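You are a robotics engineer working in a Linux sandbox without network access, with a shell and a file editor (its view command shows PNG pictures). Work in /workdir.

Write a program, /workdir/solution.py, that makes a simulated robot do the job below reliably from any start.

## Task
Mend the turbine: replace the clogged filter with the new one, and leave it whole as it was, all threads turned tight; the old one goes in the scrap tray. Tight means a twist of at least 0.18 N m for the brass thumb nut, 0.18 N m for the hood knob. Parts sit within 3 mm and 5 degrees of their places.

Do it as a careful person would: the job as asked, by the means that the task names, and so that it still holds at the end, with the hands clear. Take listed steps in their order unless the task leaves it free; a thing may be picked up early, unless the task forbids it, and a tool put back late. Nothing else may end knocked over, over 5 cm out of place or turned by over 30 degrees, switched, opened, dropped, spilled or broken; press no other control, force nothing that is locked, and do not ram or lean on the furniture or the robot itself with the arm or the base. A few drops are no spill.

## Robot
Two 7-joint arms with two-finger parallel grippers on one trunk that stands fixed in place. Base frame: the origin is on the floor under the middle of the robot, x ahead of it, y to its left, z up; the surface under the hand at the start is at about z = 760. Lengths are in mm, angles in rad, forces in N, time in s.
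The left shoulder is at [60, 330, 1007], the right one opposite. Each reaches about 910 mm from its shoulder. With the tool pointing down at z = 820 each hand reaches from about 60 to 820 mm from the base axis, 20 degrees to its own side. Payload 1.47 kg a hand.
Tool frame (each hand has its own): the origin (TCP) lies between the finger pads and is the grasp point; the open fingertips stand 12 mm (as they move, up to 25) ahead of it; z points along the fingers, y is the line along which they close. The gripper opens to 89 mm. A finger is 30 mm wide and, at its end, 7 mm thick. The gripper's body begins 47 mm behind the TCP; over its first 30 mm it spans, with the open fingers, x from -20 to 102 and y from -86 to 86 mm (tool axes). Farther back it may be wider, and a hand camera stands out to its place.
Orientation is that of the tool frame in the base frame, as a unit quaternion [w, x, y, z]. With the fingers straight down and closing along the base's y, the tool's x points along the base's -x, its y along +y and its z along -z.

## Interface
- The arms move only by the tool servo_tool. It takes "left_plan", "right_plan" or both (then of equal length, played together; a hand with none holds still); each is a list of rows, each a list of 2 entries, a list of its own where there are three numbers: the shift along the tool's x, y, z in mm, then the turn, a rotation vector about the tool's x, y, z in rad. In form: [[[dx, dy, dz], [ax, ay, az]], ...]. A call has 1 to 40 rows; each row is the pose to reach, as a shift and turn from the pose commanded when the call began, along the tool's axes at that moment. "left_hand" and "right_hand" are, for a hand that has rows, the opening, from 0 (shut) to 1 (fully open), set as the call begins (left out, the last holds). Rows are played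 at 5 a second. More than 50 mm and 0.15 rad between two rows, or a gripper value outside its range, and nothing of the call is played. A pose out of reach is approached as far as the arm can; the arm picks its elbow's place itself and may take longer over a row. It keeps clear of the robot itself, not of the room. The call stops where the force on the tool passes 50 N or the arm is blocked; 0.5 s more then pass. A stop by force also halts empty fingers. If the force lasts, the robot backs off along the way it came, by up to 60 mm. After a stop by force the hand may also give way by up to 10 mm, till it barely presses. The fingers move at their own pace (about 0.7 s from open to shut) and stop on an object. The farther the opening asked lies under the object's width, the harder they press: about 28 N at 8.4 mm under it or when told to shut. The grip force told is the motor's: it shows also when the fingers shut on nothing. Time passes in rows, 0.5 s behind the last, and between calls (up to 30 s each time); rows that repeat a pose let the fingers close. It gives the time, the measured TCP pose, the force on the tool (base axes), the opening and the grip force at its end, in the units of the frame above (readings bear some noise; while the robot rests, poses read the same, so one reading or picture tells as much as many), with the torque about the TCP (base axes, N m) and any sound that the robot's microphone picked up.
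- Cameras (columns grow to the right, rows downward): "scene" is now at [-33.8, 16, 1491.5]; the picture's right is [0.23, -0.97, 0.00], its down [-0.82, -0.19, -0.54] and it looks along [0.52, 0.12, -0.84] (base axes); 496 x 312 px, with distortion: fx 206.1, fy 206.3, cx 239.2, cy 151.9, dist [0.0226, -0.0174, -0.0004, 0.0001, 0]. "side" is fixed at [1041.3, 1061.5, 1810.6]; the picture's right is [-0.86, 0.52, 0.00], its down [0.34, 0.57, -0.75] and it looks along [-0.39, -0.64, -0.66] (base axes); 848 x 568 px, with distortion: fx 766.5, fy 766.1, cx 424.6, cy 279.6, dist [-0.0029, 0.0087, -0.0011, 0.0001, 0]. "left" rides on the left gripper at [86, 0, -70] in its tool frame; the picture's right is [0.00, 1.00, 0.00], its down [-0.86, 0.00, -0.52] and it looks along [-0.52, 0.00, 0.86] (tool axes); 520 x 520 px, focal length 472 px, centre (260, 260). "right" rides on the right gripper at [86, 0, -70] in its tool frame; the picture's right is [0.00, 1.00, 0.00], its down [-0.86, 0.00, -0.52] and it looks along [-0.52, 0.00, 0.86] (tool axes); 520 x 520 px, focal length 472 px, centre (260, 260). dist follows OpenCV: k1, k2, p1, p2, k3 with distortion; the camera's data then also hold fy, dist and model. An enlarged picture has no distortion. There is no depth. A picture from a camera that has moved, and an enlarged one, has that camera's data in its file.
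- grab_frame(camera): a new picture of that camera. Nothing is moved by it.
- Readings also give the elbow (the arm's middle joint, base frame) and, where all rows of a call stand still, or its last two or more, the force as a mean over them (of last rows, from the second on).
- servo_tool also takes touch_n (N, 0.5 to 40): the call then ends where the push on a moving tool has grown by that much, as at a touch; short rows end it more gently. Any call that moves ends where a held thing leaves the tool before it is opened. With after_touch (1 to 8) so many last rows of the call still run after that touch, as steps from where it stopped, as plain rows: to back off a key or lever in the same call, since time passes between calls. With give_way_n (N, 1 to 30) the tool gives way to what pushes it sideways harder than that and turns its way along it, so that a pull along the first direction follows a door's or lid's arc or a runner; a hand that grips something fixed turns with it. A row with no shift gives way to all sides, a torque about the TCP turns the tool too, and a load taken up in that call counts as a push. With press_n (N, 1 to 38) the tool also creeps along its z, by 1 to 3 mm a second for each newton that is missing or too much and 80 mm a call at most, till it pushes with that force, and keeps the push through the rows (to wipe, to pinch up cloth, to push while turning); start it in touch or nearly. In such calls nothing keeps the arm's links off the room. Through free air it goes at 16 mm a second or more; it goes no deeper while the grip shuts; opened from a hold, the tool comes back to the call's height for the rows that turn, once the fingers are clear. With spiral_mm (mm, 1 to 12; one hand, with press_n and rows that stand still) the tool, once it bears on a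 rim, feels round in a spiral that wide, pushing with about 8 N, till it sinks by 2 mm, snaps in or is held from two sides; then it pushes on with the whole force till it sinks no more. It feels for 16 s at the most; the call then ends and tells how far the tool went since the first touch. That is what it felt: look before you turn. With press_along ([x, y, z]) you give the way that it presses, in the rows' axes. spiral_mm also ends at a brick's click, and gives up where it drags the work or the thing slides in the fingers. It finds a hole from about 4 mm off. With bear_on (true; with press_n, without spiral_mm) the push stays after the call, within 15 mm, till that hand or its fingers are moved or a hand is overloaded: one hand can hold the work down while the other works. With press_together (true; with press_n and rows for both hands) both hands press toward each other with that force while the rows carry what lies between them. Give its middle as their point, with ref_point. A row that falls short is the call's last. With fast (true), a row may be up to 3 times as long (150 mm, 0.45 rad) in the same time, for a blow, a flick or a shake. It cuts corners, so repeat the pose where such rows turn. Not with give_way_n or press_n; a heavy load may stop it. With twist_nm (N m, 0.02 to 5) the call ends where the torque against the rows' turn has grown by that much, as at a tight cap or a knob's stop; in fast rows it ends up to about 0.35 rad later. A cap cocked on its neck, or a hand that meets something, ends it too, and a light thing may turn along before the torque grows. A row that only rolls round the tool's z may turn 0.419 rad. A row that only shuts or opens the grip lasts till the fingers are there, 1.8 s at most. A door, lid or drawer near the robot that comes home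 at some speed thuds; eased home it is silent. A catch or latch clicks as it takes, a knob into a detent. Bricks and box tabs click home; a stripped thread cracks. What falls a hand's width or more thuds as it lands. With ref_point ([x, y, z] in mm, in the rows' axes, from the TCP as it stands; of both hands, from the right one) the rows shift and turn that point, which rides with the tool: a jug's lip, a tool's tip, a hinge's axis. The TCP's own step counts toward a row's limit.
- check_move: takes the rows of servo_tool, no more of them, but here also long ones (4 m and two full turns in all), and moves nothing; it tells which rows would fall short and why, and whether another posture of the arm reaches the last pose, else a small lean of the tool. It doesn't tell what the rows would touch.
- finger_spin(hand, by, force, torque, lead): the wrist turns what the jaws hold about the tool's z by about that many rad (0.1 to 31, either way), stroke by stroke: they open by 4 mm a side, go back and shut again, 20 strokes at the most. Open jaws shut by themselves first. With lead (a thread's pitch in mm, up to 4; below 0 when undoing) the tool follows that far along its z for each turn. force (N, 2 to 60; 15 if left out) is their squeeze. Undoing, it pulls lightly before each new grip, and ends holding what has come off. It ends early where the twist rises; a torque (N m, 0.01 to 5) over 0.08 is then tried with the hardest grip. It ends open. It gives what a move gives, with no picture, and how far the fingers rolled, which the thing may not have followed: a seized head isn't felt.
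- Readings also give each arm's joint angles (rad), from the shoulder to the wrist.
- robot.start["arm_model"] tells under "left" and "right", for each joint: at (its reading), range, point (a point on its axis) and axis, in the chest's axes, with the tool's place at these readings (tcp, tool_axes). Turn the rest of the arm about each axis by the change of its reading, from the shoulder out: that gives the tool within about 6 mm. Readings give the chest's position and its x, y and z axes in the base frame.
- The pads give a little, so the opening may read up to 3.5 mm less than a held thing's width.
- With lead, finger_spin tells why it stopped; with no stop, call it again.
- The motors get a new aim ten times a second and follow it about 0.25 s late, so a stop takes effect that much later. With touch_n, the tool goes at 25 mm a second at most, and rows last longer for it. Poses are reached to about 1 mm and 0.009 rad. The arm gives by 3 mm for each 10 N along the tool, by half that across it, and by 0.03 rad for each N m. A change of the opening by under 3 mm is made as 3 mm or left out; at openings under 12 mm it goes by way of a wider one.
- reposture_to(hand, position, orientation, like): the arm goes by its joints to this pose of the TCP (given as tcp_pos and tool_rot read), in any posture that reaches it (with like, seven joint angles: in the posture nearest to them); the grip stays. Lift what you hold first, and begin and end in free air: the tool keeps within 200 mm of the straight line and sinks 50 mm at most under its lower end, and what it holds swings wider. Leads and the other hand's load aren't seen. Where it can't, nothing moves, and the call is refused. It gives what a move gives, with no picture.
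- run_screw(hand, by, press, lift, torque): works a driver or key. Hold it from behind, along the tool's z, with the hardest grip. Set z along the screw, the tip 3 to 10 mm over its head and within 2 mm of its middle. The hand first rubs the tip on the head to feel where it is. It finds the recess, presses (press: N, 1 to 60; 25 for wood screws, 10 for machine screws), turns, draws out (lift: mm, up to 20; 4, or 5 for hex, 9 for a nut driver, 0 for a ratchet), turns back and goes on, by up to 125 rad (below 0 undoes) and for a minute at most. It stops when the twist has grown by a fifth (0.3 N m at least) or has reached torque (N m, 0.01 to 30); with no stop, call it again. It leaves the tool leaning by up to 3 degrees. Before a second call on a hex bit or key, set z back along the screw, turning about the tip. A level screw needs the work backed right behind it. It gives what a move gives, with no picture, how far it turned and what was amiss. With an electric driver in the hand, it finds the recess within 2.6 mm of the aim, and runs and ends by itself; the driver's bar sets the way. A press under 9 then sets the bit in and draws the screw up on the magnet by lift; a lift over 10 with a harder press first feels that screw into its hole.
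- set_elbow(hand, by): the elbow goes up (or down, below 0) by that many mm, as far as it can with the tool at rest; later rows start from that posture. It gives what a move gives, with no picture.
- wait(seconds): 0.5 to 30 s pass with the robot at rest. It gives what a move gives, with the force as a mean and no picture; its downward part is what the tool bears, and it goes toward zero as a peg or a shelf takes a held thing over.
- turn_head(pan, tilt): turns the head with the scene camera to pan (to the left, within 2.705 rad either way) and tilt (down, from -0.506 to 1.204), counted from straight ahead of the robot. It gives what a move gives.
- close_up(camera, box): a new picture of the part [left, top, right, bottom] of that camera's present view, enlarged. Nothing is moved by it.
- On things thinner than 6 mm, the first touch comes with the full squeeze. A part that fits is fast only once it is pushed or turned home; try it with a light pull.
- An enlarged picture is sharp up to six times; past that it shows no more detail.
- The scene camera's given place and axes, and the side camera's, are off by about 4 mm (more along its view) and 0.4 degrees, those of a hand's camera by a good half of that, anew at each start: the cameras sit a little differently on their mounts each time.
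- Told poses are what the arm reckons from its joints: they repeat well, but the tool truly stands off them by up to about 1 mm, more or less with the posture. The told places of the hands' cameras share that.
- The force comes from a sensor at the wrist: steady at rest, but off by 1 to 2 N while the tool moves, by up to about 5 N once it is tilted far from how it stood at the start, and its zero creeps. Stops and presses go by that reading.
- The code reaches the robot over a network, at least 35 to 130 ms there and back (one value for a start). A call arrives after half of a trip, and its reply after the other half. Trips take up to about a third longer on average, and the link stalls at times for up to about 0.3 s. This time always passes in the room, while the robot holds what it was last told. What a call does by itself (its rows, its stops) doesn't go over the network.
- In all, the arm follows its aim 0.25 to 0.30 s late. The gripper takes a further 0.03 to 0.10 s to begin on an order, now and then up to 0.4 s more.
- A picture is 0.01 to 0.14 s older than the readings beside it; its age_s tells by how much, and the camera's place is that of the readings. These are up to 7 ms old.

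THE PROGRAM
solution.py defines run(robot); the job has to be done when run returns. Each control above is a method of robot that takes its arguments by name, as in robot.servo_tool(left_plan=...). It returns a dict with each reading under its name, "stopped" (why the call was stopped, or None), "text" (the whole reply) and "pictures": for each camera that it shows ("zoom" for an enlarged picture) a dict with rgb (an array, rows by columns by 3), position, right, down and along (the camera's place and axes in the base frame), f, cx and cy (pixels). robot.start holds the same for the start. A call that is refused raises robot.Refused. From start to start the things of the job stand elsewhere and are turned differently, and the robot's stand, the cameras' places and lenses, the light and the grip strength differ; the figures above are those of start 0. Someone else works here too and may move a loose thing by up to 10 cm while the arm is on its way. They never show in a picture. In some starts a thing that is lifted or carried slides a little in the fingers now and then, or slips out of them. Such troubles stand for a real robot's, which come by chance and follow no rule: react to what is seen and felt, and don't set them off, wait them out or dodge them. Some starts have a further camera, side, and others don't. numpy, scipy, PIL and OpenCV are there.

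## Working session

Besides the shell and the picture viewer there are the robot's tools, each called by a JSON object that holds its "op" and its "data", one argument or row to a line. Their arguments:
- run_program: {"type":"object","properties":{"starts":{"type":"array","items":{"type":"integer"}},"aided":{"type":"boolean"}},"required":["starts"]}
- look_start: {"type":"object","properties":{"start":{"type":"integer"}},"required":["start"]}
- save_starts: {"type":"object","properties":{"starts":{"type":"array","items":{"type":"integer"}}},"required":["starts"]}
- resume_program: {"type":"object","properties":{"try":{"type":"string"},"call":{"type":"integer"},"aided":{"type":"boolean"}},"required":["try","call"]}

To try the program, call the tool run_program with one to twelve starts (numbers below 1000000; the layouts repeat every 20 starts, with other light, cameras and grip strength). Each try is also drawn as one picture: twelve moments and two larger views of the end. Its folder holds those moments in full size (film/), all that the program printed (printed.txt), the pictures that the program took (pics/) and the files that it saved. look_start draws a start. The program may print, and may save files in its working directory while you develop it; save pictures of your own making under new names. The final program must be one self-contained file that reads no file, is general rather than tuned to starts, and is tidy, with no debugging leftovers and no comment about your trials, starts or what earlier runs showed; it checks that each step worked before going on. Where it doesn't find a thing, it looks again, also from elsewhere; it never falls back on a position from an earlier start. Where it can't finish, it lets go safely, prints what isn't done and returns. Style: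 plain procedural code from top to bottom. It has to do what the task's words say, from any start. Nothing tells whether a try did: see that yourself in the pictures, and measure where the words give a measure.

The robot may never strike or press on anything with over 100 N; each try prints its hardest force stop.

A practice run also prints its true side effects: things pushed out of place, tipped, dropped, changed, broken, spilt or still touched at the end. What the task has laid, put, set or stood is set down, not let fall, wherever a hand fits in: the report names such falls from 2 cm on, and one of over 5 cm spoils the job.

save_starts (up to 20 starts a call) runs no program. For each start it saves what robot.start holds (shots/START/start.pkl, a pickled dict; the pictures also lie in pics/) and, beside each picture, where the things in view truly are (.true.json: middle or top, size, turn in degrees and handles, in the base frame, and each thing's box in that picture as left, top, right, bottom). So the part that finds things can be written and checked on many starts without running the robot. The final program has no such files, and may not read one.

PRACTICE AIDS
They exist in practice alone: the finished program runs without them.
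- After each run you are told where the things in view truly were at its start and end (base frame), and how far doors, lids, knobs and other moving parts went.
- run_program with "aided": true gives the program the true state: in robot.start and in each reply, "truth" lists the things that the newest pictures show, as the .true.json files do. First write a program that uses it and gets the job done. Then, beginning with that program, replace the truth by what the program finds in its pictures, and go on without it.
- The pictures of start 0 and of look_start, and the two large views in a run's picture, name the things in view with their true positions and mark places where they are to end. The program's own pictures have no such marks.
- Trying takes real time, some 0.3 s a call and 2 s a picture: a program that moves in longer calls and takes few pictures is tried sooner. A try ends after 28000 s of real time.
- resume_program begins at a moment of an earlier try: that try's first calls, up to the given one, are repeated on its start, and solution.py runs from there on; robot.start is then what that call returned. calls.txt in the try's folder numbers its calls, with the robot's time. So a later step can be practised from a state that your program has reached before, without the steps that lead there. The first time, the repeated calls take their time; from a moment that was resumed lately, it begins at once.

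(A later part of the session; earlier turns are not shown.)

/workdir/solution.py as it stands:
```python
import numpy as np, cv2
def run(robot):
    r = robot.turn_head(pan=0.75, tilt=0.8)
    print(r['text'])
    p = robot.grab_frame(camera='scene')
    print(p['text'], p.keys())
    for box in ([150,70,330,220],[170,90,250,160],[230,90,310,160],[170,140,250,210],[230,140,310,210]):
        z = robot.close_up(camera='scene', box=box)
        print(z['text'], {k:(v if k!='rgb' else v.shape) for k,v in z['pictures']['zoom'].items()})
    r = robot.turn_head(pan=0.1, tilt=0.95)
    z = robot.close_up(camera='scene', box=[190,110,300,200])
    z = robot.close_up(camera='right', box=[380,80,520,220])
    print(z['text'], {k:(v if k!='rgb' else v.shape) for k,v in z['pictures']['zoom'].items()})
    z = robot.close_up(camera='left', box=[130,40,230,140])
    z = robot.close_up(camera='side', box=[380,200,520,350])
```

{"op": "run_program", "data": {
  "starts": [0],
  "aided": true
}}

```text
start 0: the program ran to its end; ended at 4 s after 12 calls; force stops 0; side effects: none; picture: runs/002_start0/film.png
truly, at the start (base frame, mm): new filter middle [409.0, 217.0, 782.0], turned 162.0 degrees; filter hood middle [425.0, 70.0, 884.0], turned -90.0 degrees; hood knob middle [425.0, 70.0, 942.0], turned -90.0 degrees; scrap tray top [440.0, -120.0, 764.0], turned -90.0 degrees; rack pole middle [584.0, 268.0, 874.0], turned -152.0 degrees; spray turbine leaflet middle [419.0, 480.0, 893.0], turned -90.0 degrees; rack pole middle [598.0, 92.0, 874.0], turned 161.0 degrees; spray turbine middle [425.0, 77.0, 851.0], turned -90.0 degrees; scrap tray middle [440.0, -120.0, 772.0], turned -90.0 degrees
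truly, at the end (base frame, mm): new filter middle [409.0, 217.0, 782.0], turned 162.0 degrees; filter hood middle [425.0, 70.0, 884.0], turned -90.0 degrees; hood knob middle [425.0, 70.0, 942.0], turned -90.0 degrees; scrap tray top [440.0, -120.0, 764.0], turned -90.0 degrees; rack pole middle [584.0, 268.0, 874.0], turned -152.0 degrees; spray turbine leaflet middle [419.0, 480.0, 893.0], turned -90.0 degrees; rack pole middle [598.0, 92.0, 874.0], turned 161.0 degrees; spray turbine middle [425.0, 77.0, 851.0], turned -90.0 degrees; scrap tray middle [440.0, -120.0, 772.0], turned -90.0 degrees
.0, 0.1]
left_wrist_torque: [0.0, 0.01, 0.0]
left_width: 88.8
left_gripper_force: 0.2
left_joint angles: [1.421, -0.7, -0.785, 1.831, -0.487, 1.82, -2.505]
left_elbow: [73.0, 494.0, 1255.0]
right_tcp_pos: [383.9, -80.8, 1198.9]
right_tool_rot: [-0.001, 0.0, 1.0, 0.002]
right_ft_force: [0.1, 0.0, -0.1]
right_wrist_torque: [0.0, 0.02, 0.0]
right_width: 88.8
right_gripper_force: 0.1
right_joint angles: [0.592, -0.14, 0.054, 1.52, 0.01, 1.761, -2.494]
right_elbow: [66.8, -321.9, 1304.1]
chest position: [0.1, 0.1, 1006.9]
chest axes: [[1.0, 0.0, 0.0], [0.0, 1.0, 0.0], [0.0, 0.0, 1.0]]
head pan, tilt: [0.749, 0.801]
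taken dict_keys(['stopped', 'text', 'taken', 'truth', 'pictures'])
2.08 times; it has an f, cx and cy of its own {'position': array([ -42.3,   55.4, 1506.9]), 'right': array([ 0.6806, -0.7327,  0.    ]), 'down': array([-0.5259, -0.4885, -0.6962]), 'along': array([ 0.5101,  0.4738, -0.7178]), 'f': 429.7, 'cx': 246.2, 'cy': 169.8, 'age_s': 0.024, 'rgb': (312, 496, 3)}
4.46 times; it has an f, cx and cy of its own {'position': array([ -42.3,   55.4, 1506.9]), 'right': array([ 0.6806, -0.7327,  0.    ]), 'down': array([-0.5259, -0.4885, -0.6962]), 'along': array([ 0.5101,  0.4738, -0.7178]), 'f': 919.5, 'cx': 377.9, 'cy': 275.3, 'age_s': 0.038, 'rgb': (312, 496, 3)}
4.46 times; it has an f, cx and cy of its own {'position': array([ -42.3,   55.4, 1506.9]), 'right': array([ 0.6806, -0.7327,  0.    ]), 'down': array([-0.5259, -0.4885, -0.6962]), 'along': array([ 0.5101,  0.4738, -0.7178]), 'f': 919.5, 'cx': 110.9, 'cy': 275.3, 'age_s': 0.028, 'rgb': (312, 496, 3)}
4.46 times; it has an f, cx and cy of its own {'position': array([ -42.3,   55.4, 1506.9]), 'right': array([ 0.6806, -0.7327,  0.    ]), 'down': array([-0.5259, -0.4885, -0.6962]), 'along': array([ 0.5101,  0.4738, -0.7178]), 'f': 918.3, 'cx': 377.7, 'cy': 53.1, 'age_s': 0.041, 'rgb': (312, 496, 3)}
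4.46 times; it has an f, cx and cy of its own {'position': array([ -42.3,   55.4, 1506.9]), 'right': array([ 0.6806, -0.7327,  0.    ]), 'down': array([-0.5259, -0.4885, -0.6962]), 'along': array([ 0.5101,  0.4738, -0.7178]), 'f': 918.3, 'cx': 111.1, 'cy': 53.1, 'age_s': 0.031, 'rgb': (312, 496, 3)}
3.71 times; it has an f, cx and cy of its own {'position': array([ 298.7,  -79.7, 1269.1]), 'right': array([-8.0e-04,  1.0e+00,  3.6e-03]), 'down': array([ 0.8567, -0.0012,  0.5159]), 'along': array([ 0.5159,  0.0034, -0.8567]), 'f': 1753.4, 'cx': -445.7, 'cy': 668.6, 'age_s': 0.042, 'rgb': (520, 520, 3)}
```

```bash
cd /workdir; ls -R runs/002_start0; cat runs/002_start0/calls.txt; python3 -c "
import cv2,glob,numpy as np
f=sorted(glob.glob('runs/002_start0/pics/*zoom*.png')); print(f)
im=[cv2.imread(x) for x in f]
g=np.vstack([np.hstack(im[1:3]),np.hstack(im[3:5]),np.hstack([im[0],im[5]])])
cv2.imwrite('v1.png',cv2.resize(g,None,fx=1.5,fy=1.5,interpolation=cv2.INTER_CUBIC))
cv2.imwrite('v2.png',np.hstack([cv2.resize(i,(int(i.shape[1]*520/i.shape[0]),520)) for i in im[6:]]))
"
```

```text
runs/002_start0:
calls.txt
film
film.png
pics
printed.txt
solution.py

runs/002_start0/film:
00_0s.png
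01_0s.png
02_0s.png
03_2s.png
04_2s.png
05_2s.png
06_2s.png
07_2s.png
08_2s.png
09_4s.png
10_4s.png
11_4s.png

runs/002_start0/pics:
000_left.json
000_left.png
000_right.json
000_right.png
000_scene.json
000_scene.png
000_side.json
000_side.png
002_scene.json
002_scene.png
003_zoom.json
003_zoom.png
004_zoom.json
004_zoom.png
005_zoom.json
005_zoom.png
006_zoom.json
006_zoom.png
007_zoom.json
007_zoom.png
009_zoom.json
009_zoom.png
010_zoom.json
010_zoom.png
011_zoom.json
011_zoom.png
012_zoom.json
012_zoom.png
1 1.4 s turn_head
2 1.5 s grab_frame
3 1.6 s close_up
4 1.7 s close_up
5 1.8 s close_up
6 1.8 s close_up
7 1.9 s close_up
8 3.4 s turn_head
9 3.5 s close_up
10 3.6 s close_up
11 3.7 s close_up
12 3.8 s close_up
['runs/002_start0/pics/003_zoom.png', 'runs/002_start0/pics/004_zoom.png', 'runs/002_start0/pics/005_zoom.png', 'runs/002_start0/pics/006_zoom.png', 'runs/002_start0/pics/007_zoom.png', 'runs/002_start0/pics/009_zoom.png', 'runs/002_start0/pics/010_zoom.png', 'runs/002_start0/pics/011_zoom.png', 'runs/002_start0/pics/012_zoom.png']
```

View /workdir/v1.png

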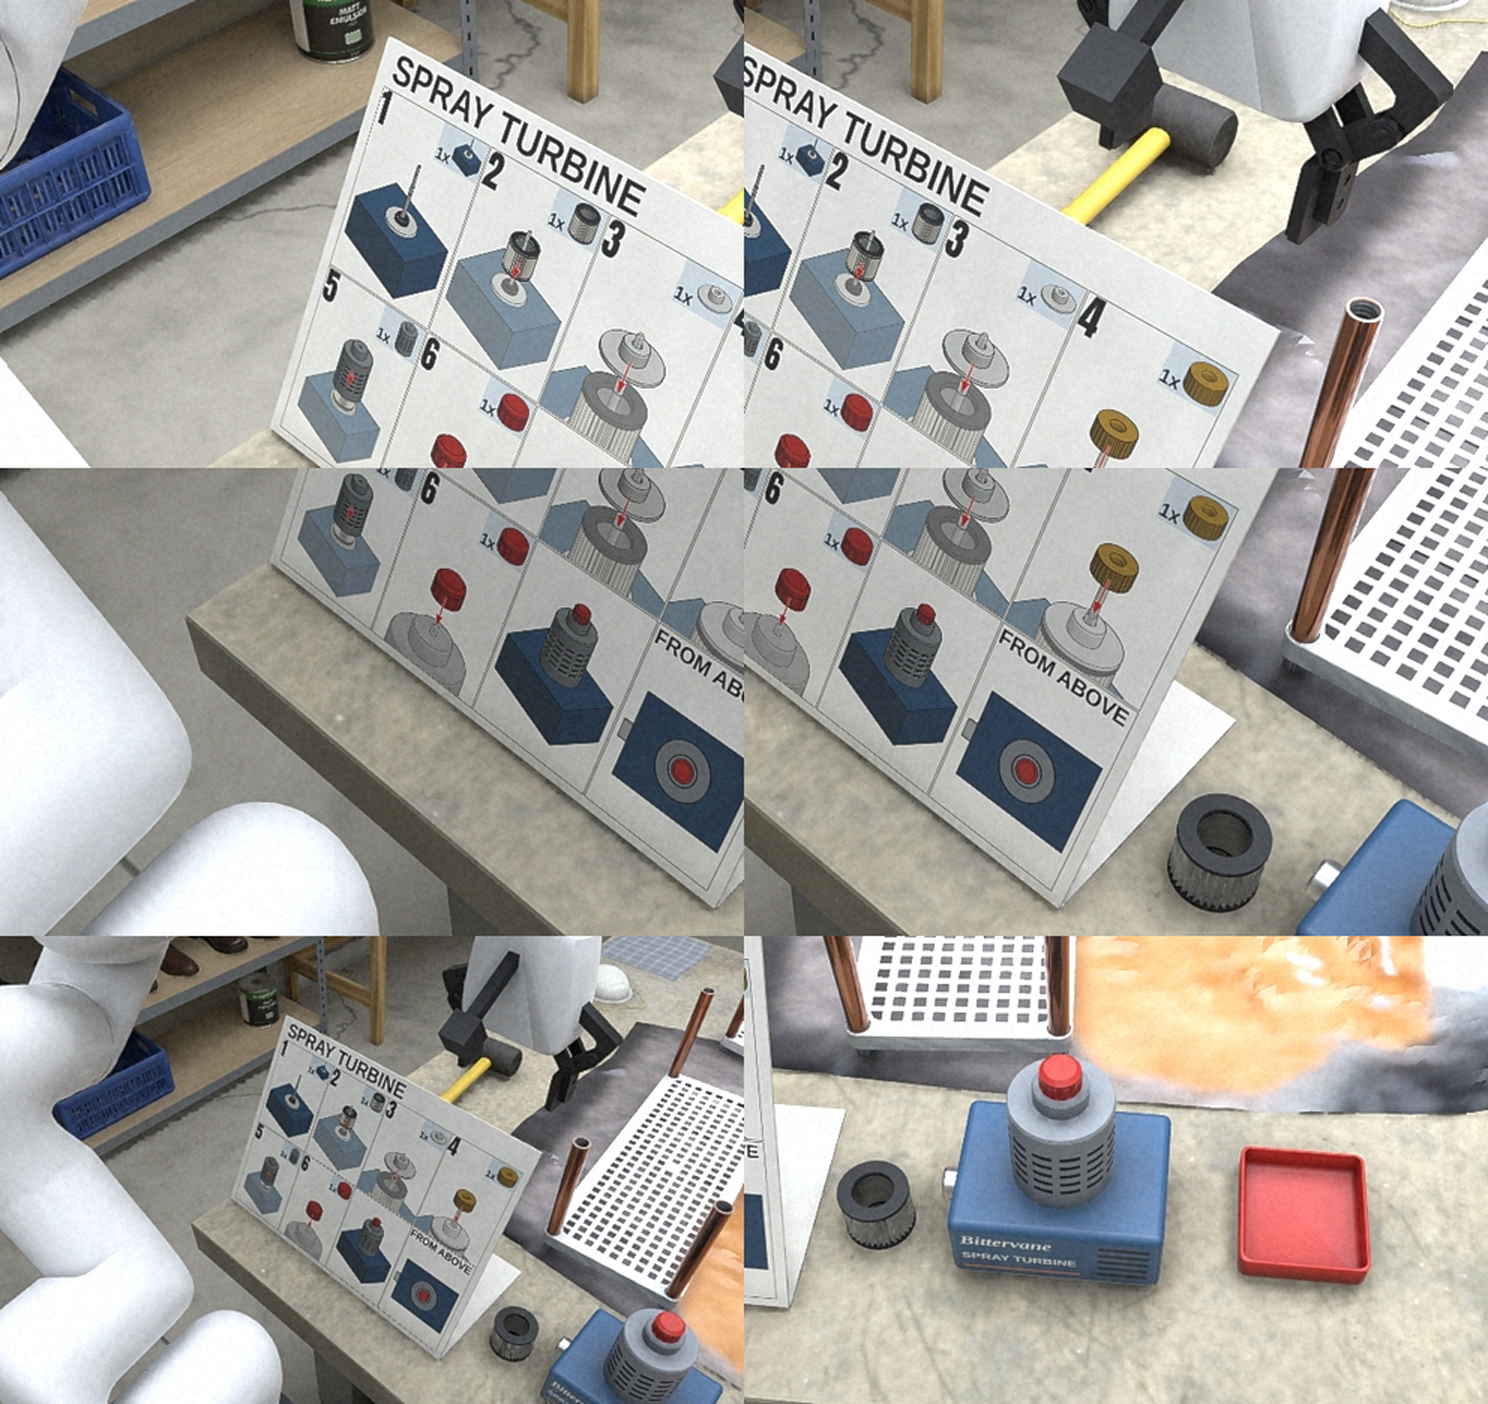

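View /workdir/v2.png

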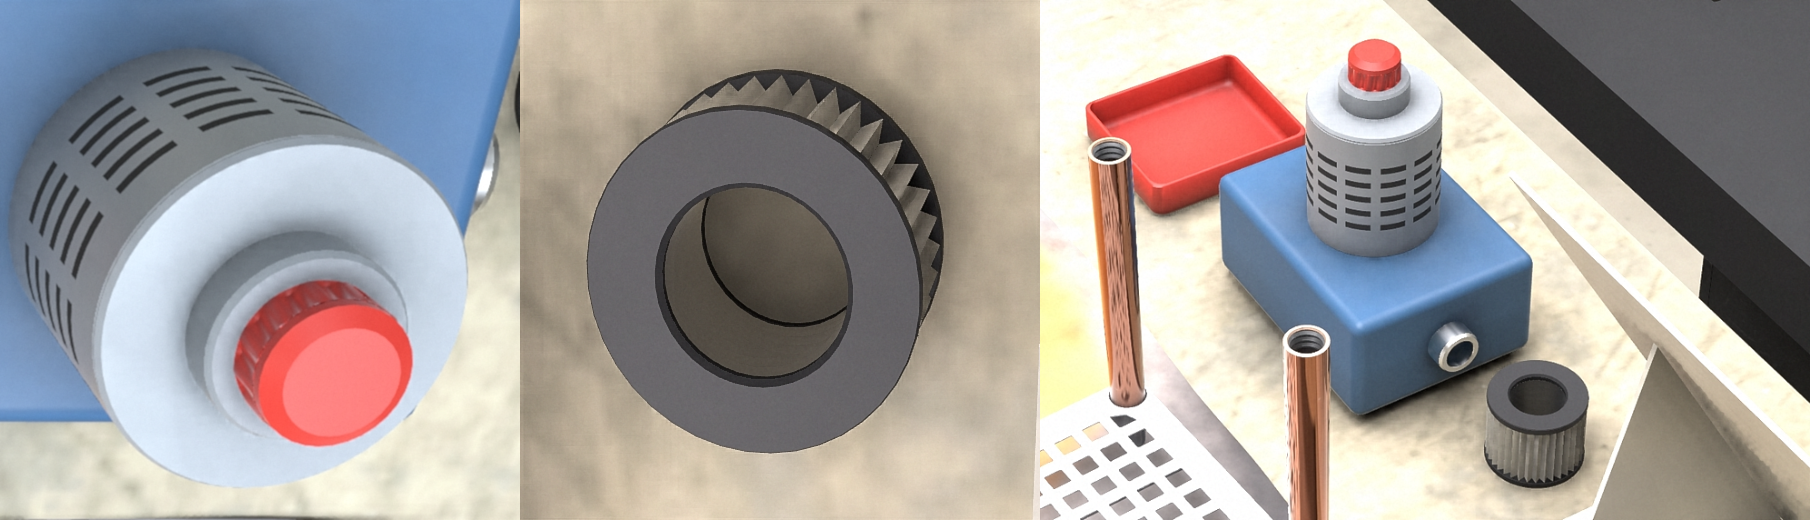

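```bash
cd /workdir; mkdir -p dev; cat > dev/base.py <<'EOF'
import numpy as np, cv2
from scipy.spatial.transform import Rotation as Rot

S = {}
def note(r):
    if 'right_tcp_pos' in r: S['r'] = r
    return r
def pose(hand='right'):
    r = S['r']; q = r[hand+'_tool_rot']
    return np.array(r[hand+'_tcp_pos'], float), Rot.from_quat([q[1], q[2], q[3], q[0]]).as_matrix()
def down(yaw=0.0, tilt=0.0):
    return Rot.from_euler('z', yaw).as_matrix() @ np.diag([-1., 1., -1.]) @ Rot.from_euler('y', tilt).as_matrix()
def brief(tag, r, hand='right'):
    print(tag, 't', r['clock'], r[hand+'_tcp_pos'], r[hand+'_tool_rot'], 'F', r[hand+'_ft_force'], 'T', r[hand+'_wrist_torque'], 'w', r[hand+'_width'], r[hand+'_gripper_force'], 'j7', r[hand+'_joint angles'][6], 'stop', r['stopped'], {k: v for k, v in r.items() if not k.startswith(('left', 'right', 'chest', 'head', 'text', 'pictures', 'truth', 'clock', 'stopped', 'arm_model'))}, list(r.get('pictures', {})))
def move(p=None, R=None, hand='right', grip=None, step=40., hold=0, **kw):
    p0, R0 = pose(hand)
    p = p0 if p is None else np.array(p, float); R = R0 if R is None else R
    d = R0.T @ (p - p0); a = Rot.from_matrix(R0.T @ R).as_rotvec()
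    n = int(max(1, np.ceil(np.linalg.norm(d)/step), np.ceil(np.linalg.norm(a)/0.13)))
    rows = [[(d*k/n).tolist(), (a*k/n).tolist()] for k in range(1, n+1)]
    rows += [rows[-1]]*hold
    kw[hand+'_plan'] = rows
    if grip is not None: kw[hand+'_hand'] = float(np.clip(grip/89., 0, 1))
    r = note(S['robot'].servo_tool(**kw))
    brief('move->%s' % np.round(p, 1), r, hand)
    return r
def truth(r, names=None):
    for t in r.get('truth', []):
        if 'rack' in t['name'] or 'leaflet' in t['name']: continue
        print('   T', {k: v for k, v in t.items() if k != 'box'})
EOF
cat > dev/e1.py <<'EOF'
def run(robot):
    S['robot'] = robot; note(robot.start)
    print(robot.start['truth'])
    k = np.array([425., 70., 0])
    move([330, 330, 1250], down(0), hand='left')
    r = move(k + [0, 0, 1060], down(0)); print(r['text'])
    r = move(k + [0, 0, 990], down(0), grip=50)
    robot.grab_frame(camera='right')
    r = move(k + [0, 0, 950], down(0))
    r = move(k + [0, 0, 950], down(0), grip=0, hold=3)
    robot.close_up(camera='side', box=[380,150,520,290])
    robot.grab_frame(camera='right')
    r = note(robot.finger_spin(hand='right', by=-31, force=15, torque=0.6, lead=-1.0)); print(r['text']); brief('spin', r)
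    truth(robot.close_up(camera='side', box=[380,150,520,290]))
    robot.grab_frame(camera='right')
EOF
cat dev/base.py dev/e1.py > solution.py
```

```text
(no output)
```

{"op": "run_program", "data": {
  "starts": [0],
  "aided": true
}}

```text
start 0: the program ran to its end; ended at 43 s after 11 calls; force stops 0; side effects: none; picture: runs/003_start0/film.png
truly, at the start (base frame, mm): new filter middle [409.0, 217.0, 782.0], turned 162.0 degrees; filter hood middle [425.0, 70.0, 884.0], turned -90.0 degrees; hood knob middle [425.0, 70.0, 942.0], turned -90.0 degrees; scrap tray top [440.0, -120.0, 764.0], turned -90.0 degrees; rack pole middle [584.0, 268.0, 874.0], turned -152.0 degrees; spray turbine leaflet middle [419.0, 480.0, 893.0], turned -90.0 degrees; rack pole middle [598.0, 92.0, 874.0], turned 161.0 degrees; spray turbine middle [425.0, 77.0, 851.0], turned -90.0 degrees; scrap tray middle [440.0, -120.0, 772.0], turned -90.0 degrees
truly, at the end (base frame, mm): new filter middle [409.0, 217.0, 782.0], turned 162.0 degrees; filter hood middle [423.0, 69.0, 884.0], turned -73.0 degrees; hood knob middle [423.0, 69.0, 942.0], turned -73.0 degrees; scrap tray top [440.0, -120.0, 764.0], turned -90.0 degrees; spray turbine middle [421.0, 76.0, 851.0], turned -73.0 degrees; rack pole middle [598.0, 92.0, 874.0], turned 161.0 degrees; scrap tray middle [440.0, -120.0, 772.0], turned -90.0 degrees; rack pole middle [584.0, 268.0, 874.0], turned -152.0 degrees; spray turbine leaflet middle [419.0, 480.0, 893.0], turned -90.0 degrees
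 [-0.0001, 1.0, 0.0], [0.0, 0.0, 1.0]]
head pan, tilt: [0.232, 1.004]
move->[425.  70. 990.] t 4.5 [425.3, 70.4, 990.6] [0.001, 0.001, 1.0, 0.001] F [-0.1, -0.4, 0.2] T [0.05, -0.03, 0.0] w 49.9 0.0 j7 -2.278 stop None {} []
move->[425.  70. 950.] t 5.5 [425.2, 69.6, 950.5] [0.002, -0.003, 1.0, 0.0] F [0.2, -0.2, 0.2] T [0.03, 0.03, 0.0] w 49.9 0.1 j7 -2.281 stop None {} []
move->[425.  70. 950.] t 6.9 [425.1, 69.2, 950.2] [-0.002, 0.0, 1.0, -0.001] F [-1.7, -3.3, 2.3] T [-0.17, -0.08, -0.16] w 40.0 27.7 j7 -2.278 stop None {} []
clock: 42.7
left_tcp_pos: [330.0, 330.1, 1250.1]
left_tool_rot: [0.001, 0.001, 1.0, -0.001]
left_ft_force: [-0.1, 0.1, -0.2]
left_mean force: [-0.08, 0.16, -0.2]
left_wrist_torque: [-0.02, -0.01, 0.0]
left_width: 88.8
left_gripper_force: 0.0
left_joint angles: [1.314, -0.738, -0.564, 1.613, -0.44, 2.135, -2.515]
left_elbow: [44.9, 496.2, 1254.0]
right_tcp_pos: [425.4, 69.9, 950.9]
right_tool_rot: [0.006, 0.945, 0.327, -0.001]
right_ft_force: [0.1, -0.3, -0.2]
right_mean force: [-0.04, 0.03, -0.2]
right_wrist_torque: [0.05, 0.01, -0.01]
right_width: 60.0
right_gripper_force: 0.0
right_joint angles: [0.744, 0.258, 0.099, 1.765, -0.038, 1.127, 0.19]
right_elbow: [147.7, -241.0, 1276.9]
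chest position: [0.1, 0.1, 1006.9]
chest axes: [[1.0, 0.0, 0.0], [0.0, 1.0, 0.0], [0.0, 0.0, 1.0]]
head pan, tilt: [0.232, 1.004]
fingers rolled: -3.718
strokes: 4
stopped: the twist at the wrist rose to the torque asked for
spin t 42.7 [425.4, 69.9, 950.9] [0.006, 0.945, 0.327, -0.001] F [0.1, -0.3, -0.2] T [0.05, 0.01, -0.01] w 60.0 0.0 j7 0.19 stop the twist at the wrist rose to the torque asked for {'fingers rolled': -3.718, 'strokes': 4} []
   T {'name': 'new filter', 'centre': [409.0, 217.0, 782.0], 'size': [56.0, 56.0, 45.0], 'yaw': 162.0, 'tilt': 0, 'foot_top_z': [760.0, 805.0]}
   T {'name': 'filter hood', 'centre': [423.0, 69.0, 884.0], 'size': [76.0, 76.0, 99.0], 'yaw': -73.0, 'tilt': 0, 'foot_top_z': [835.0, 934.0]}
   T {'name': 'hood knob', 'centre': [423.0, 69.0, 942.0], 'size': [30.0, 29.0, 17.0], 'yaw': -73.0, 'tilt': 0, 'foot_top_z': [934.0, 951.0]}
   T {'name': 'scrap tray', 'top': [440.0, -120.0, 764.0], 'size': [92.0, 102.0], 'yaw': -90.0}
   T {'name': 'spray turbine', 'centre': [421.0, 76.0, 851.0], 'size': [174.0, 120.0, 182.0], 'yaw': -73.0, 'tilt': 0, 'foot_top_z': [760.0, 942.0]}
   T {'name': 'scrap tray', 'centre': [440.0, -120.0, 772.0], 'size': [100.0, 110.0, 25.0], 'yaw': -90.0, 'tilt': 0, 'foot_top_z': [760.0, 785.0]}
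```

```bash
cd /workdir; cat > dev/mont.py <<'EOF'
import sys, glob, cv2, numpy as np
# usage: mont.py out height cols files...
out, h, cols = sys.argv[1], int(sys.argv[2]), int(sys.argv[3])
fs = sys.argv[4:]
ims = []
for f in fs:
    i = cv2.imread(f)
    i = cv2.resize(i, (int(i.shape[1]*h/i.shape[0]), h), interpolation=cv2.INTER_AREA if i.shape[0] > h else cv2.INTER_CUBIC)
    cv2.putText(i, f.split('/')[-1][:-4] if len(set(x.split('/')[1] if '/' in x else '' for x in fs)) == 1 else f.replace('runs/','').replace('pics/','')[:-4], (4, 16), 0, 0.5, (0, 255, 255), 1, cv2.LINE_AA)
    ims.append(i)
rows = [np.hstack(ims[k:k+cols]) for k in range(0, len(ims), cols)]
W = max(r.shape[1] for r in rows)
cv2.imwrite(out, np.vstack([np.pad(r, ((0, 0), (0, W-r.shape[1]), (0, 0))) for r in rows]))
EOF
ls runs/003_start0/pics/*.png; python3 dev/mont.py v1.png 420 3 $(ls runs/003_start0/pics/*.png | grep -v 000_); head -c 2500 runs/003_start0/printed.txt | tail -c 1400
```

```text
runs/003_start0/pics/000_left.png
runs/003_start0/pics/000_right.png
runs/003_start0/pics/000_scene.png
runs/003_start0/pics/000_side.png
runs/003_start0/pics/004_right.png
runs/003_start0/pics/008_zoom.png
runs/003_start0/pics/009_right.png
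runs/003_start0/pics/012_zoom.png
runs/003_start0/pics/013_right.png
'scrap tray', 'centre': [440.0, -120.0, 772.0], 'size': [100.0, 110.0, 25.0], 'yaw': -90.0, 'tilt': 0, 'foot_top_z': [760.0, 785.0]}]
move->[ 330.  330. 1250.] t 1.5 [330.0, 330.1, 1250.1] [0.0, 0.0, 1.0, -0.001] F [-0.1, 0.1, -0.1] T [0.01, -0.01, 0.0] w 88.8 0.1 j7 -2.515 stop None {} []
move->[ 425.   70. 1060.] t 3.5 [425.0, 69.8, 1059.4] [-0.002, 0.001, 1.0, 0.0] F [0.0, 0.0, -0.3] T [0.0, -0.01, 0.0] w 88.8 0.1 j7 -2.286 stop None {} []
clock: 3.5
left_tcp_pos: [330.0, 330.1, 1250.1]
left_tool_rot: [0.001, 0.0, 1.0, -0.001]
left_ft_force: [0.1, 0.2, 0.0]
left_wrist_torque: [-0.01, 0.01, 0.0]
left_width: 88.8
left_gripper_force: 0.0
left_joint angles: [1.314, -0.738, -0.564, 1.613, -0.44, 2.135, -2.513]
left_elbow: [44.9, 496.2, 1254.0]
right_tcp_pos: [425.0, 69.8, 1059.4]
right_tool_rot: [-0.002, 0.001, 1.0, 0.0]
right_ft_force: [0.0, 0.0, -0.3]
right_wrist_torque: [0.0, -0.01, 0.0]
right_width: 88.8
right_gripper_force: 0.1
right_joint angles: [0.686, 0.223, 0.168, 1.501, -0.035, 1.422, -2.286]
right_elbow: [144.0, -250.0, 1281.0]
right joints allow a turn about the tool's z of: [5.411, -0.698]
chest position: [0.1, 0.1, 1006.9]
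chest axes: [[1.0, 0.0001, 0.0], [-0.0001, 1.0, 0.0], [0.0, 0.0, 1.0]]
head pan, tilt: [0.232, 1.004]
move->[425.  70. 990.] t 4.5 [425.3, 70.4, 990.6] [0.001, 0.001, 1.0, 0.001] F [-0.1, -0.4, 0.2] T [0.05, -0.03, 0.0] w 49.9 0.0 j7 -2.278 stop 
```

View /workdir/v1.png

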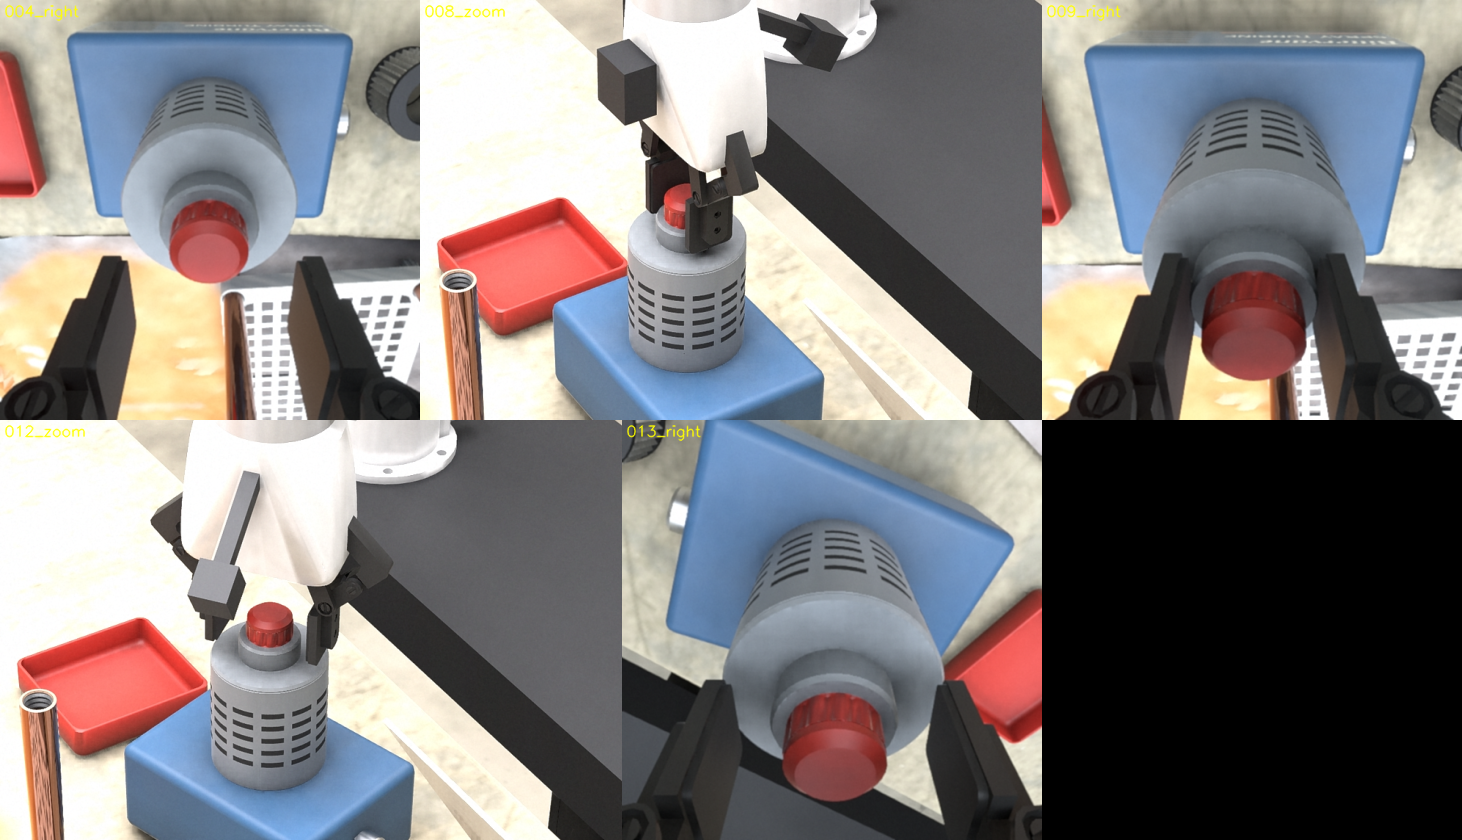

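```bash
cd /workdir; cat > dev/e1.py <<'EOF'
def run(robot):
    S['robot'] = robot; note(robot.start)
    k = np.array([425., 70., 0])
    move([330, 330, 1250], down(0), hand='left')
    r = move(k + [0, 0, 1060], down(0))
    r = move(k + [0, 0, 990], down(0), grip=45)
    r = move(k + [0, 0, 961], down(0))
    r = move(k + [0, 0, 961], down(0), grip=0, hold=3)
    robot.close_up(camera='side', box=[390,160,490,260])
    robot.grab_frame(camera='right')
    for i in range(3):
        r = note(robot.finger_spin(hand='right', by=-31, force=15, torque=0.45, lead=-1.0)); brief('spin', r)
        truth(robot.close_up(camera='side', box=[390,160,490,260]))
        robot.grab_frame(camera='right')
        if r['right_gripper_force'] > 3: break
    print(r['text'])
EOF
cat dev/base.py dev/e1.py > solution.py
```

```text
(no output)
```

{"op": "run_program", "data": {
  "starts": [0],
  "aided": true
}}

```text
start 0: the program ran to its end; ended at 188 s after 16 calls; force stops 0; side effects: st knob is still touched; picture: runs/004_start0/film.png
truly, at the start (base frame, mm): new filter middle [409.0, 217.0, 782.0], turned 162.0 degrees; filter hood middle [425.0, 70.0, 884.0], turned -90.0 degrees; hood knob middle [425.0, 70.0, 942.0], turned -90.0 degrees; scrap tray top [440.0, -120.0, 764.0], turned -90.0 degrees; rack pole middle [584.0, 268.0, 874.0], turned -152.0 degrees; spray turbine leaflet middle [419.0, 480.0, 893.0], turned -90.0 degrees; rack pole middle [598.0, 92.0, 874.0], turned 161.0 degrees; spray turbine middle [425.0, 77.0, 851.0], turned -90.0 degrees; scrap tray middle [440.0, -120.0, 772.0], turned -90.0 degrees
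truly, at the end (base frame, mm): new filter middle [409.0, 217.0, 782.0], turned 162.0 degrees; filter hood middle [425.0, 70.0, 884.0], turned -90.0 degrees; hood knob middle [425.0, 70.0, 954.0], turned -61.0 degrees; scrap tray top [440.0, -120.0, 764.0], turned -90.0 degrees; spray turbine middle [425.0, 77.0, 851.0], turned -90.0 degrees; rack pole middle [598.0, 92.0, 874.0], turned 161.0 degrees; rack pole middle [584.0, 268.0, 874.0], turned -152.0 degrees; scrap tray middle [440.0, -120.0, 772.0], turned -90.0 degrees; spray turbine leaflet middle [419.0, 480.0, 893.0], turned -90.0 degrees
ize': [76.0, 76.0, 99.0], 'yaw': -90.0, 'tilt': 0, 'foot_top_z': [835.0, 934.0]}
   T {'name': 'hood knob', 'centre': [425.0, 70.0, 947.0], 'size': [30.0, 29.0, 17.0], 'yaw': 119.0, 'tilt': 0, 'foot_top_z': [939.0, 956.0]}
   T {'name': 'scrap tray', 'top': [440.0, -120.0, 764.0], 'size': [92.0, 102.0], 'yaw': -90.0}
   T {'name': 'spray turbine', 'centre': [425.0, 77.0, 851.0], 'size': [174.0, 120.0, 182.0], 'yaw': -90.0, 'tilt': 0, 'foot_top_z': [760.0, 942.0]}
   T {'name': 'scrap tray', 'centre': [440.0, -120.0, 772.0], 'size': [100.0, 110.0, 25.0], 'yaw': -90.0, 'tilt': 0, 'foot_top_z': [760.0, 785.0]}
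spin t 188.3 [426.9, 69.4, 973.4] [0.001, -0.255, 0.967, -0.003] F [0.0, -0.1, -0.1] T [0.02, -0.01, -0.01] w 30.0 27.9 j7 -2.683 stop it has come off its thread and is still held {'fingers rolled': -9.425, 'strokes': 4} []
   T {'name': 'new filter', 'centre': [409.0, 217.0, 782.0], 'size': [56.0, 56.0, 45.0], 'yaw': 162.0, 'tilt': 0, 'foot_top_z': [760.0, 805.0]}
   T {'name': 'filter hood', 'centre': [425.0, 70.0, 884.0], 'size': [76.0, 76.0, 99.0], 'yaw': -90.0, 'tilt': 0, 'foot_top_z': [835.0, 934.0]}
   T {'name': 'hood knob', 'centre': [425.0, 70.0, 954.0], 'size': [30.0, 29.0, 17.0], 'yaw': -61.0, 'tilt': 0, 'foot_top_z': [946.0, 963.0]}
   T {'name': 'scrap tray', 'top': [440.0, -120.0, 764.0], 'size': [92.0, 102.0], 'yaw': -90.0}
   T {'name': 'spray turbine', 'centre': [425.0, 77.0, 851.0], 'size': [174.0, 120.0, 182.0], 'yaw': -90.0, 'tilt': 0, 'foot_top_z': [760.0, 942.0]}
   T {'name': 'scrap tray', 'centre': [440.0, -120.0, 772.0], 'size': [100.0, 110.0, 25.0], 'yaw': -90.0, 'tilt': 0, 'foot_top_z': [760.0, 785.0]}
clock: 188.3
left_tcp_pos: [330.0, 330.1, 1250.1]
left_tool_rot: [0.001, 0.001, 1.0, -0.001]
left_ft_force: [-0.1, -0.2, -0.3]
left_wrist_torque: [0.03, 0.0, 0.01]
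left_width: 88.8
left_gripper_force: 0.1
left_joint angles: [1.312, -0.738, -0.564, 1.613, -0.44, 2.135, -2.515]
left_elbow: [44.9, 496.2, 1254.0]
right_tcp_pos: [426.9, 69.4, 973.4]
right_tool_rot: [0.001, -0.255, 0.967, -0.003]
right_ft_force: [0.0, -0.1, -0.1]
right_wrist_torque: [0.02, -0.01, -0.01]
right_width: 30.0
right_gripper_force: 27.9
right_joint angles: [0.22, 0.302, 0.698, 1.717, -0.213, 1.199, -2.683]
right_elbow: [174.9, -269.9, 1274.9]
chest position: [0.1, 0.1, 1006.9]
chest axes: [[1.0, 0.0, 0.0], [0.0, 1.0, 0.0], [0.0, 0.0, 1.0]]
head pan, tilt: [0.232, 1.004]
fingers rolled: -9.425
strokes: 4
stopped: it has come off its thread and is still held
```

```bash
cd /workdir; grep -v "filter\|tray\|turbine" runs/004_start0/printed.txt | head -30; cat runs/004_start0/calls.txt; python3 dev/mont.py v1.png 400 3 $(ls runs/004_start0/pics/*.png | grep -v 000_)
```

```text
move->[ 330.  330. 1250.] t 1.5 [330.0, 330.1, 1250.1] [0.0, 0.0, 1.0, -0.001] F [-0.1, 0.1, -0.1] T [0.01, -0.01, 0.0] w 88.8 0.1 j7 -2.515 stop None {} []
move->[ 425.   70. 1060.] t 3.5 [425.0, 69.8, 1059.4] [-0.002, 0.001, 1.0, 0.0] F [0.0, 0.0, -0.3] T [0.0, -0.01, 0.0] w 88.8 0.1 j7 -2.286 stop None {} []
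move->[425.  70. 990.] t 5.0 [425.3, 70.0, 990.6] [0.002, -0.003, 1.0, -0.002] F [-0.1, -0.2, -0.3] T [0.02, -0.02, 0.0] w 44.9 0.0 j7 -2.283 stop None {} []
move->[425.  70. 961.] t 5.9 [425.0, 69.7, 960.3] [0.002, 0.002, 1.0, 0.003] F [0.1, -0.1, -0.3] T [0.01, 0.01, 0.0] w 44.9 0.1 j7 -2.278 stop None {} []
move->[425.  70. 961.] t 7.3 [425.0, 69.2, 960.8] [-0.004, 0.002, 1.0, -0.002] F [-2.4, -3.5, 0.2] T [0.08, 0.02, 0.03] w 30.0 27.9 j7 -2.276 stop None {} []
spin t 81.8 [426.0, 69.0, 963.9] [0.003, -0.255, 0.967, 0.005] F [0.0, 0.0, 0.0] T [0.0, 0.0, 0.0] w 44.9 0.2 j7 -2.717 stop None {'fingers rolled': -16.232, 'strokes': 6} []
   T {'name': 'hood knob', 'centre': [425.0, 70.0, 945.0], 'size': [30.0, 29.0, 17.0], 'yaw': 119.0, 'tilt': 0, 'foot_top_z': [937.0, 954.0]}
spin t 143.8 [425.9, 69.0, 966.2] [0.0, -0.256, 0.967, 0.002] F [-0.1, 0.1, -0.2] T [-0.02, -0.02, -0.01] w 44.9 0.0 j7 -2.698 stop None {'fingers rolled': -12.566, 'strokes': 5} []
   T {'name': 'hood knob', 'centre': [425.0, 70.0, 947.0], 'size': [30.0, 29.0, 17.0], 'yaw': 119.0, 'tilt': 0, 'foot_top_z': [939.0, 956.0]}
spin t 188.3 [426.9, 69.4, 973.4] [0.001, -0.255, 0.967, -0.003] F [0.0, -0.1, -0.1] T [0.02, -0.01, -0.01] w 30.0 27.9 j7 -2.683 stop it has come off its thread and is still held {'fingers rolled': -9.425, 'strokes': 4} []
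   T {'name': 'hood knob', 'centre': [425.0, 70.0, 954.0], 'size': [30.0, 29.0, 17.0], 'yaw': -61.0, 'tilt': 0, 'foot_top_z': [946.0, 963.0]}
clock: 188.3
left_tcp_pos: [330.0, 330.1, 1250.1]
left_tool_rot: [0.001, 0.001, 1.0, -0.001]
left_ft_force: [-0.1, -0.2, -0.3]
left_wrist_torque: [0.03, 0.0, 0.01]
left_width: 88.8
left_gripper_force: 0.1
left_joint angles: [1.312, -0.738, -0.564, 1.613, -0.44, 2.135, -2.515]
left_elbow: [44.9, 496.2, 1254.0]
right_tcp_pos: [426.9, 69.4, 973.4]
right_tool_rot: [0.001, -0.255, 0.967, -0.003]
right_ft_force: [0.0, -0.1, -0.1]
right_wrist_torque: [0.02, -0.01, -0.01]
right_width: 30.0
right_gripper_force: 27.9
right_joint angles: [0.22, 0.302, 0.698, 1.717, -0.213, 1.199, -2.683]
right_elbow: [174.9, -269.9, 1274.9]
chest position: [0.1, 0.1, 1006.9]
chest axes: [[1.0, 0.0, 0.0], [0.0, 1.0, 0.0], [0.0, 0.0, 1.0]]
1 1.5 s servo_tool
2 3.5 s servo_tool
3 5.0 s servo_tool
4 5.9 s servo_tool
5 7.3 s servo_tool
6 7.4 s close_up
7 7.5 s grab_frame
8 81.8 s finger_spin
9 81.9 s close_up
10 82.0 s grab_frame
11 143.8 s finger_spin
12 143.9 s close_up
13 143.9 s grab_frame
14 188.3 s finger_spin
15 188.3 s close_up
16 188.4 s grab_frame
```

View /workdir/v1.png

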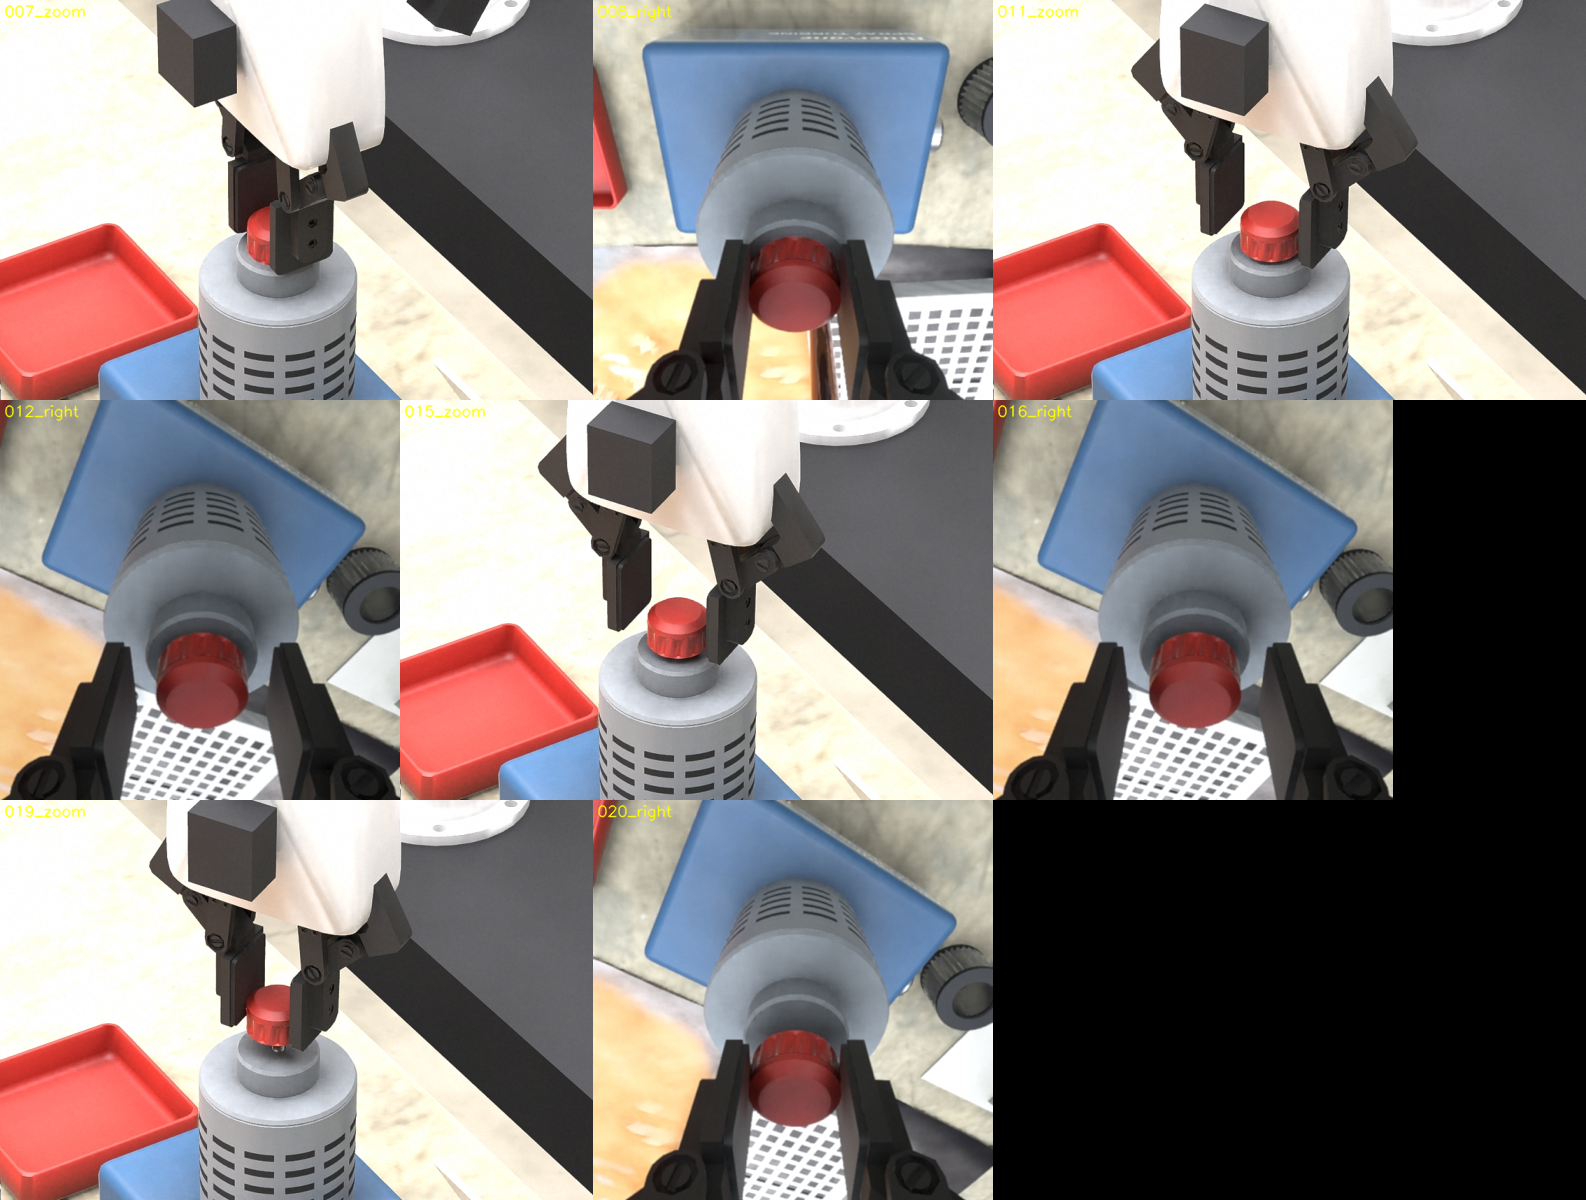

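```bash
cd /workdir; cat > dev/e1.py <<'EOF'
def zoom(P, size=80, cam='side'):
    robot = S['robot']
    c = S['cams'][cam] if cam != 'right' else None
    if cam == 'right':
        p, R = pose()
        c = dict(position=p + R @ [86, 0, -70], right=R @ [0, 1, 0], down=R @ [-.857, 0, -.515], along=R @ [-.515, 0, .857], f=472, cx=260, cy=260)
    d = np.array(P, float) - c['position']; z = d @ c['along']
    u = c['cx'] + c['f']*(d @ c['right'])/z; v = c['cy'] + c['f']*(d @ c['down'])/z
    h = size/2*c['f']/z
    return robot.close_up(camera=cam, box=[int(max(0,u-h)), int(max(0,v-h)), int(u+h), int(v+h)])
def run(robot):
    S['robot'] = robot; note(robot.start)
    S['cams'] = {'side': robot.grab_frame(camera='side')['pictures']['side'], 'scene': robot.grab_frame(camera='scene')['pictures']['scene']}
    r = note(robot.wait(seconds=0.5))
    k = np.array([425., 70., 0])
    p, R = pose()
    move(p + [0, 0, 40])
    zoom(k + [0,0,940], 100)
    move([340, -100, 1010], down(0))
    move([340, -100, 800], down(0))
    move([340, -100, 775], down(0), touch_n=3, step=5)
    move(grip=50, hold=2)
    move([340, -100, 860], down(0))
    truth(robot.grab_frame(camera='right'))
    move([340, -100, 1010], down(0))
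    move(k + [0, 0, 1010], down(0), grip=60)
    zoom(k + [0,0,935], 60, 'right')
    move(k + [0, 0, 945], down(0))
    move(grip=0, hold=3)
    move(k + [0, 0, 1080], down(0), step=15)
    truth(zoom(k + [0,0,900], 160))
    robot.grab_frame(camera='right')
    move([430, -260, 1080], down(0))
    truth(zoom(k + [0,0,890], 130))
    truth(zoom(k + [0,0,890], 130, 'scene'))
    move([430, -260, 890], down(0))
    move([430, -260, 860], down(0), touch_n=3, step=5)
    move(grip=60, hold=2)
    move([430, -260, 1020], down(0))
    move(k + [0, 0, 1000], down(0))
    truth(robot.grab_frame(camera='right'))
    truth(zoom(k + [0,0,900], 100, 'right'))
EOF
cat dev/base.py dev/e1.py > solution.py
```

```text
(no output)
```

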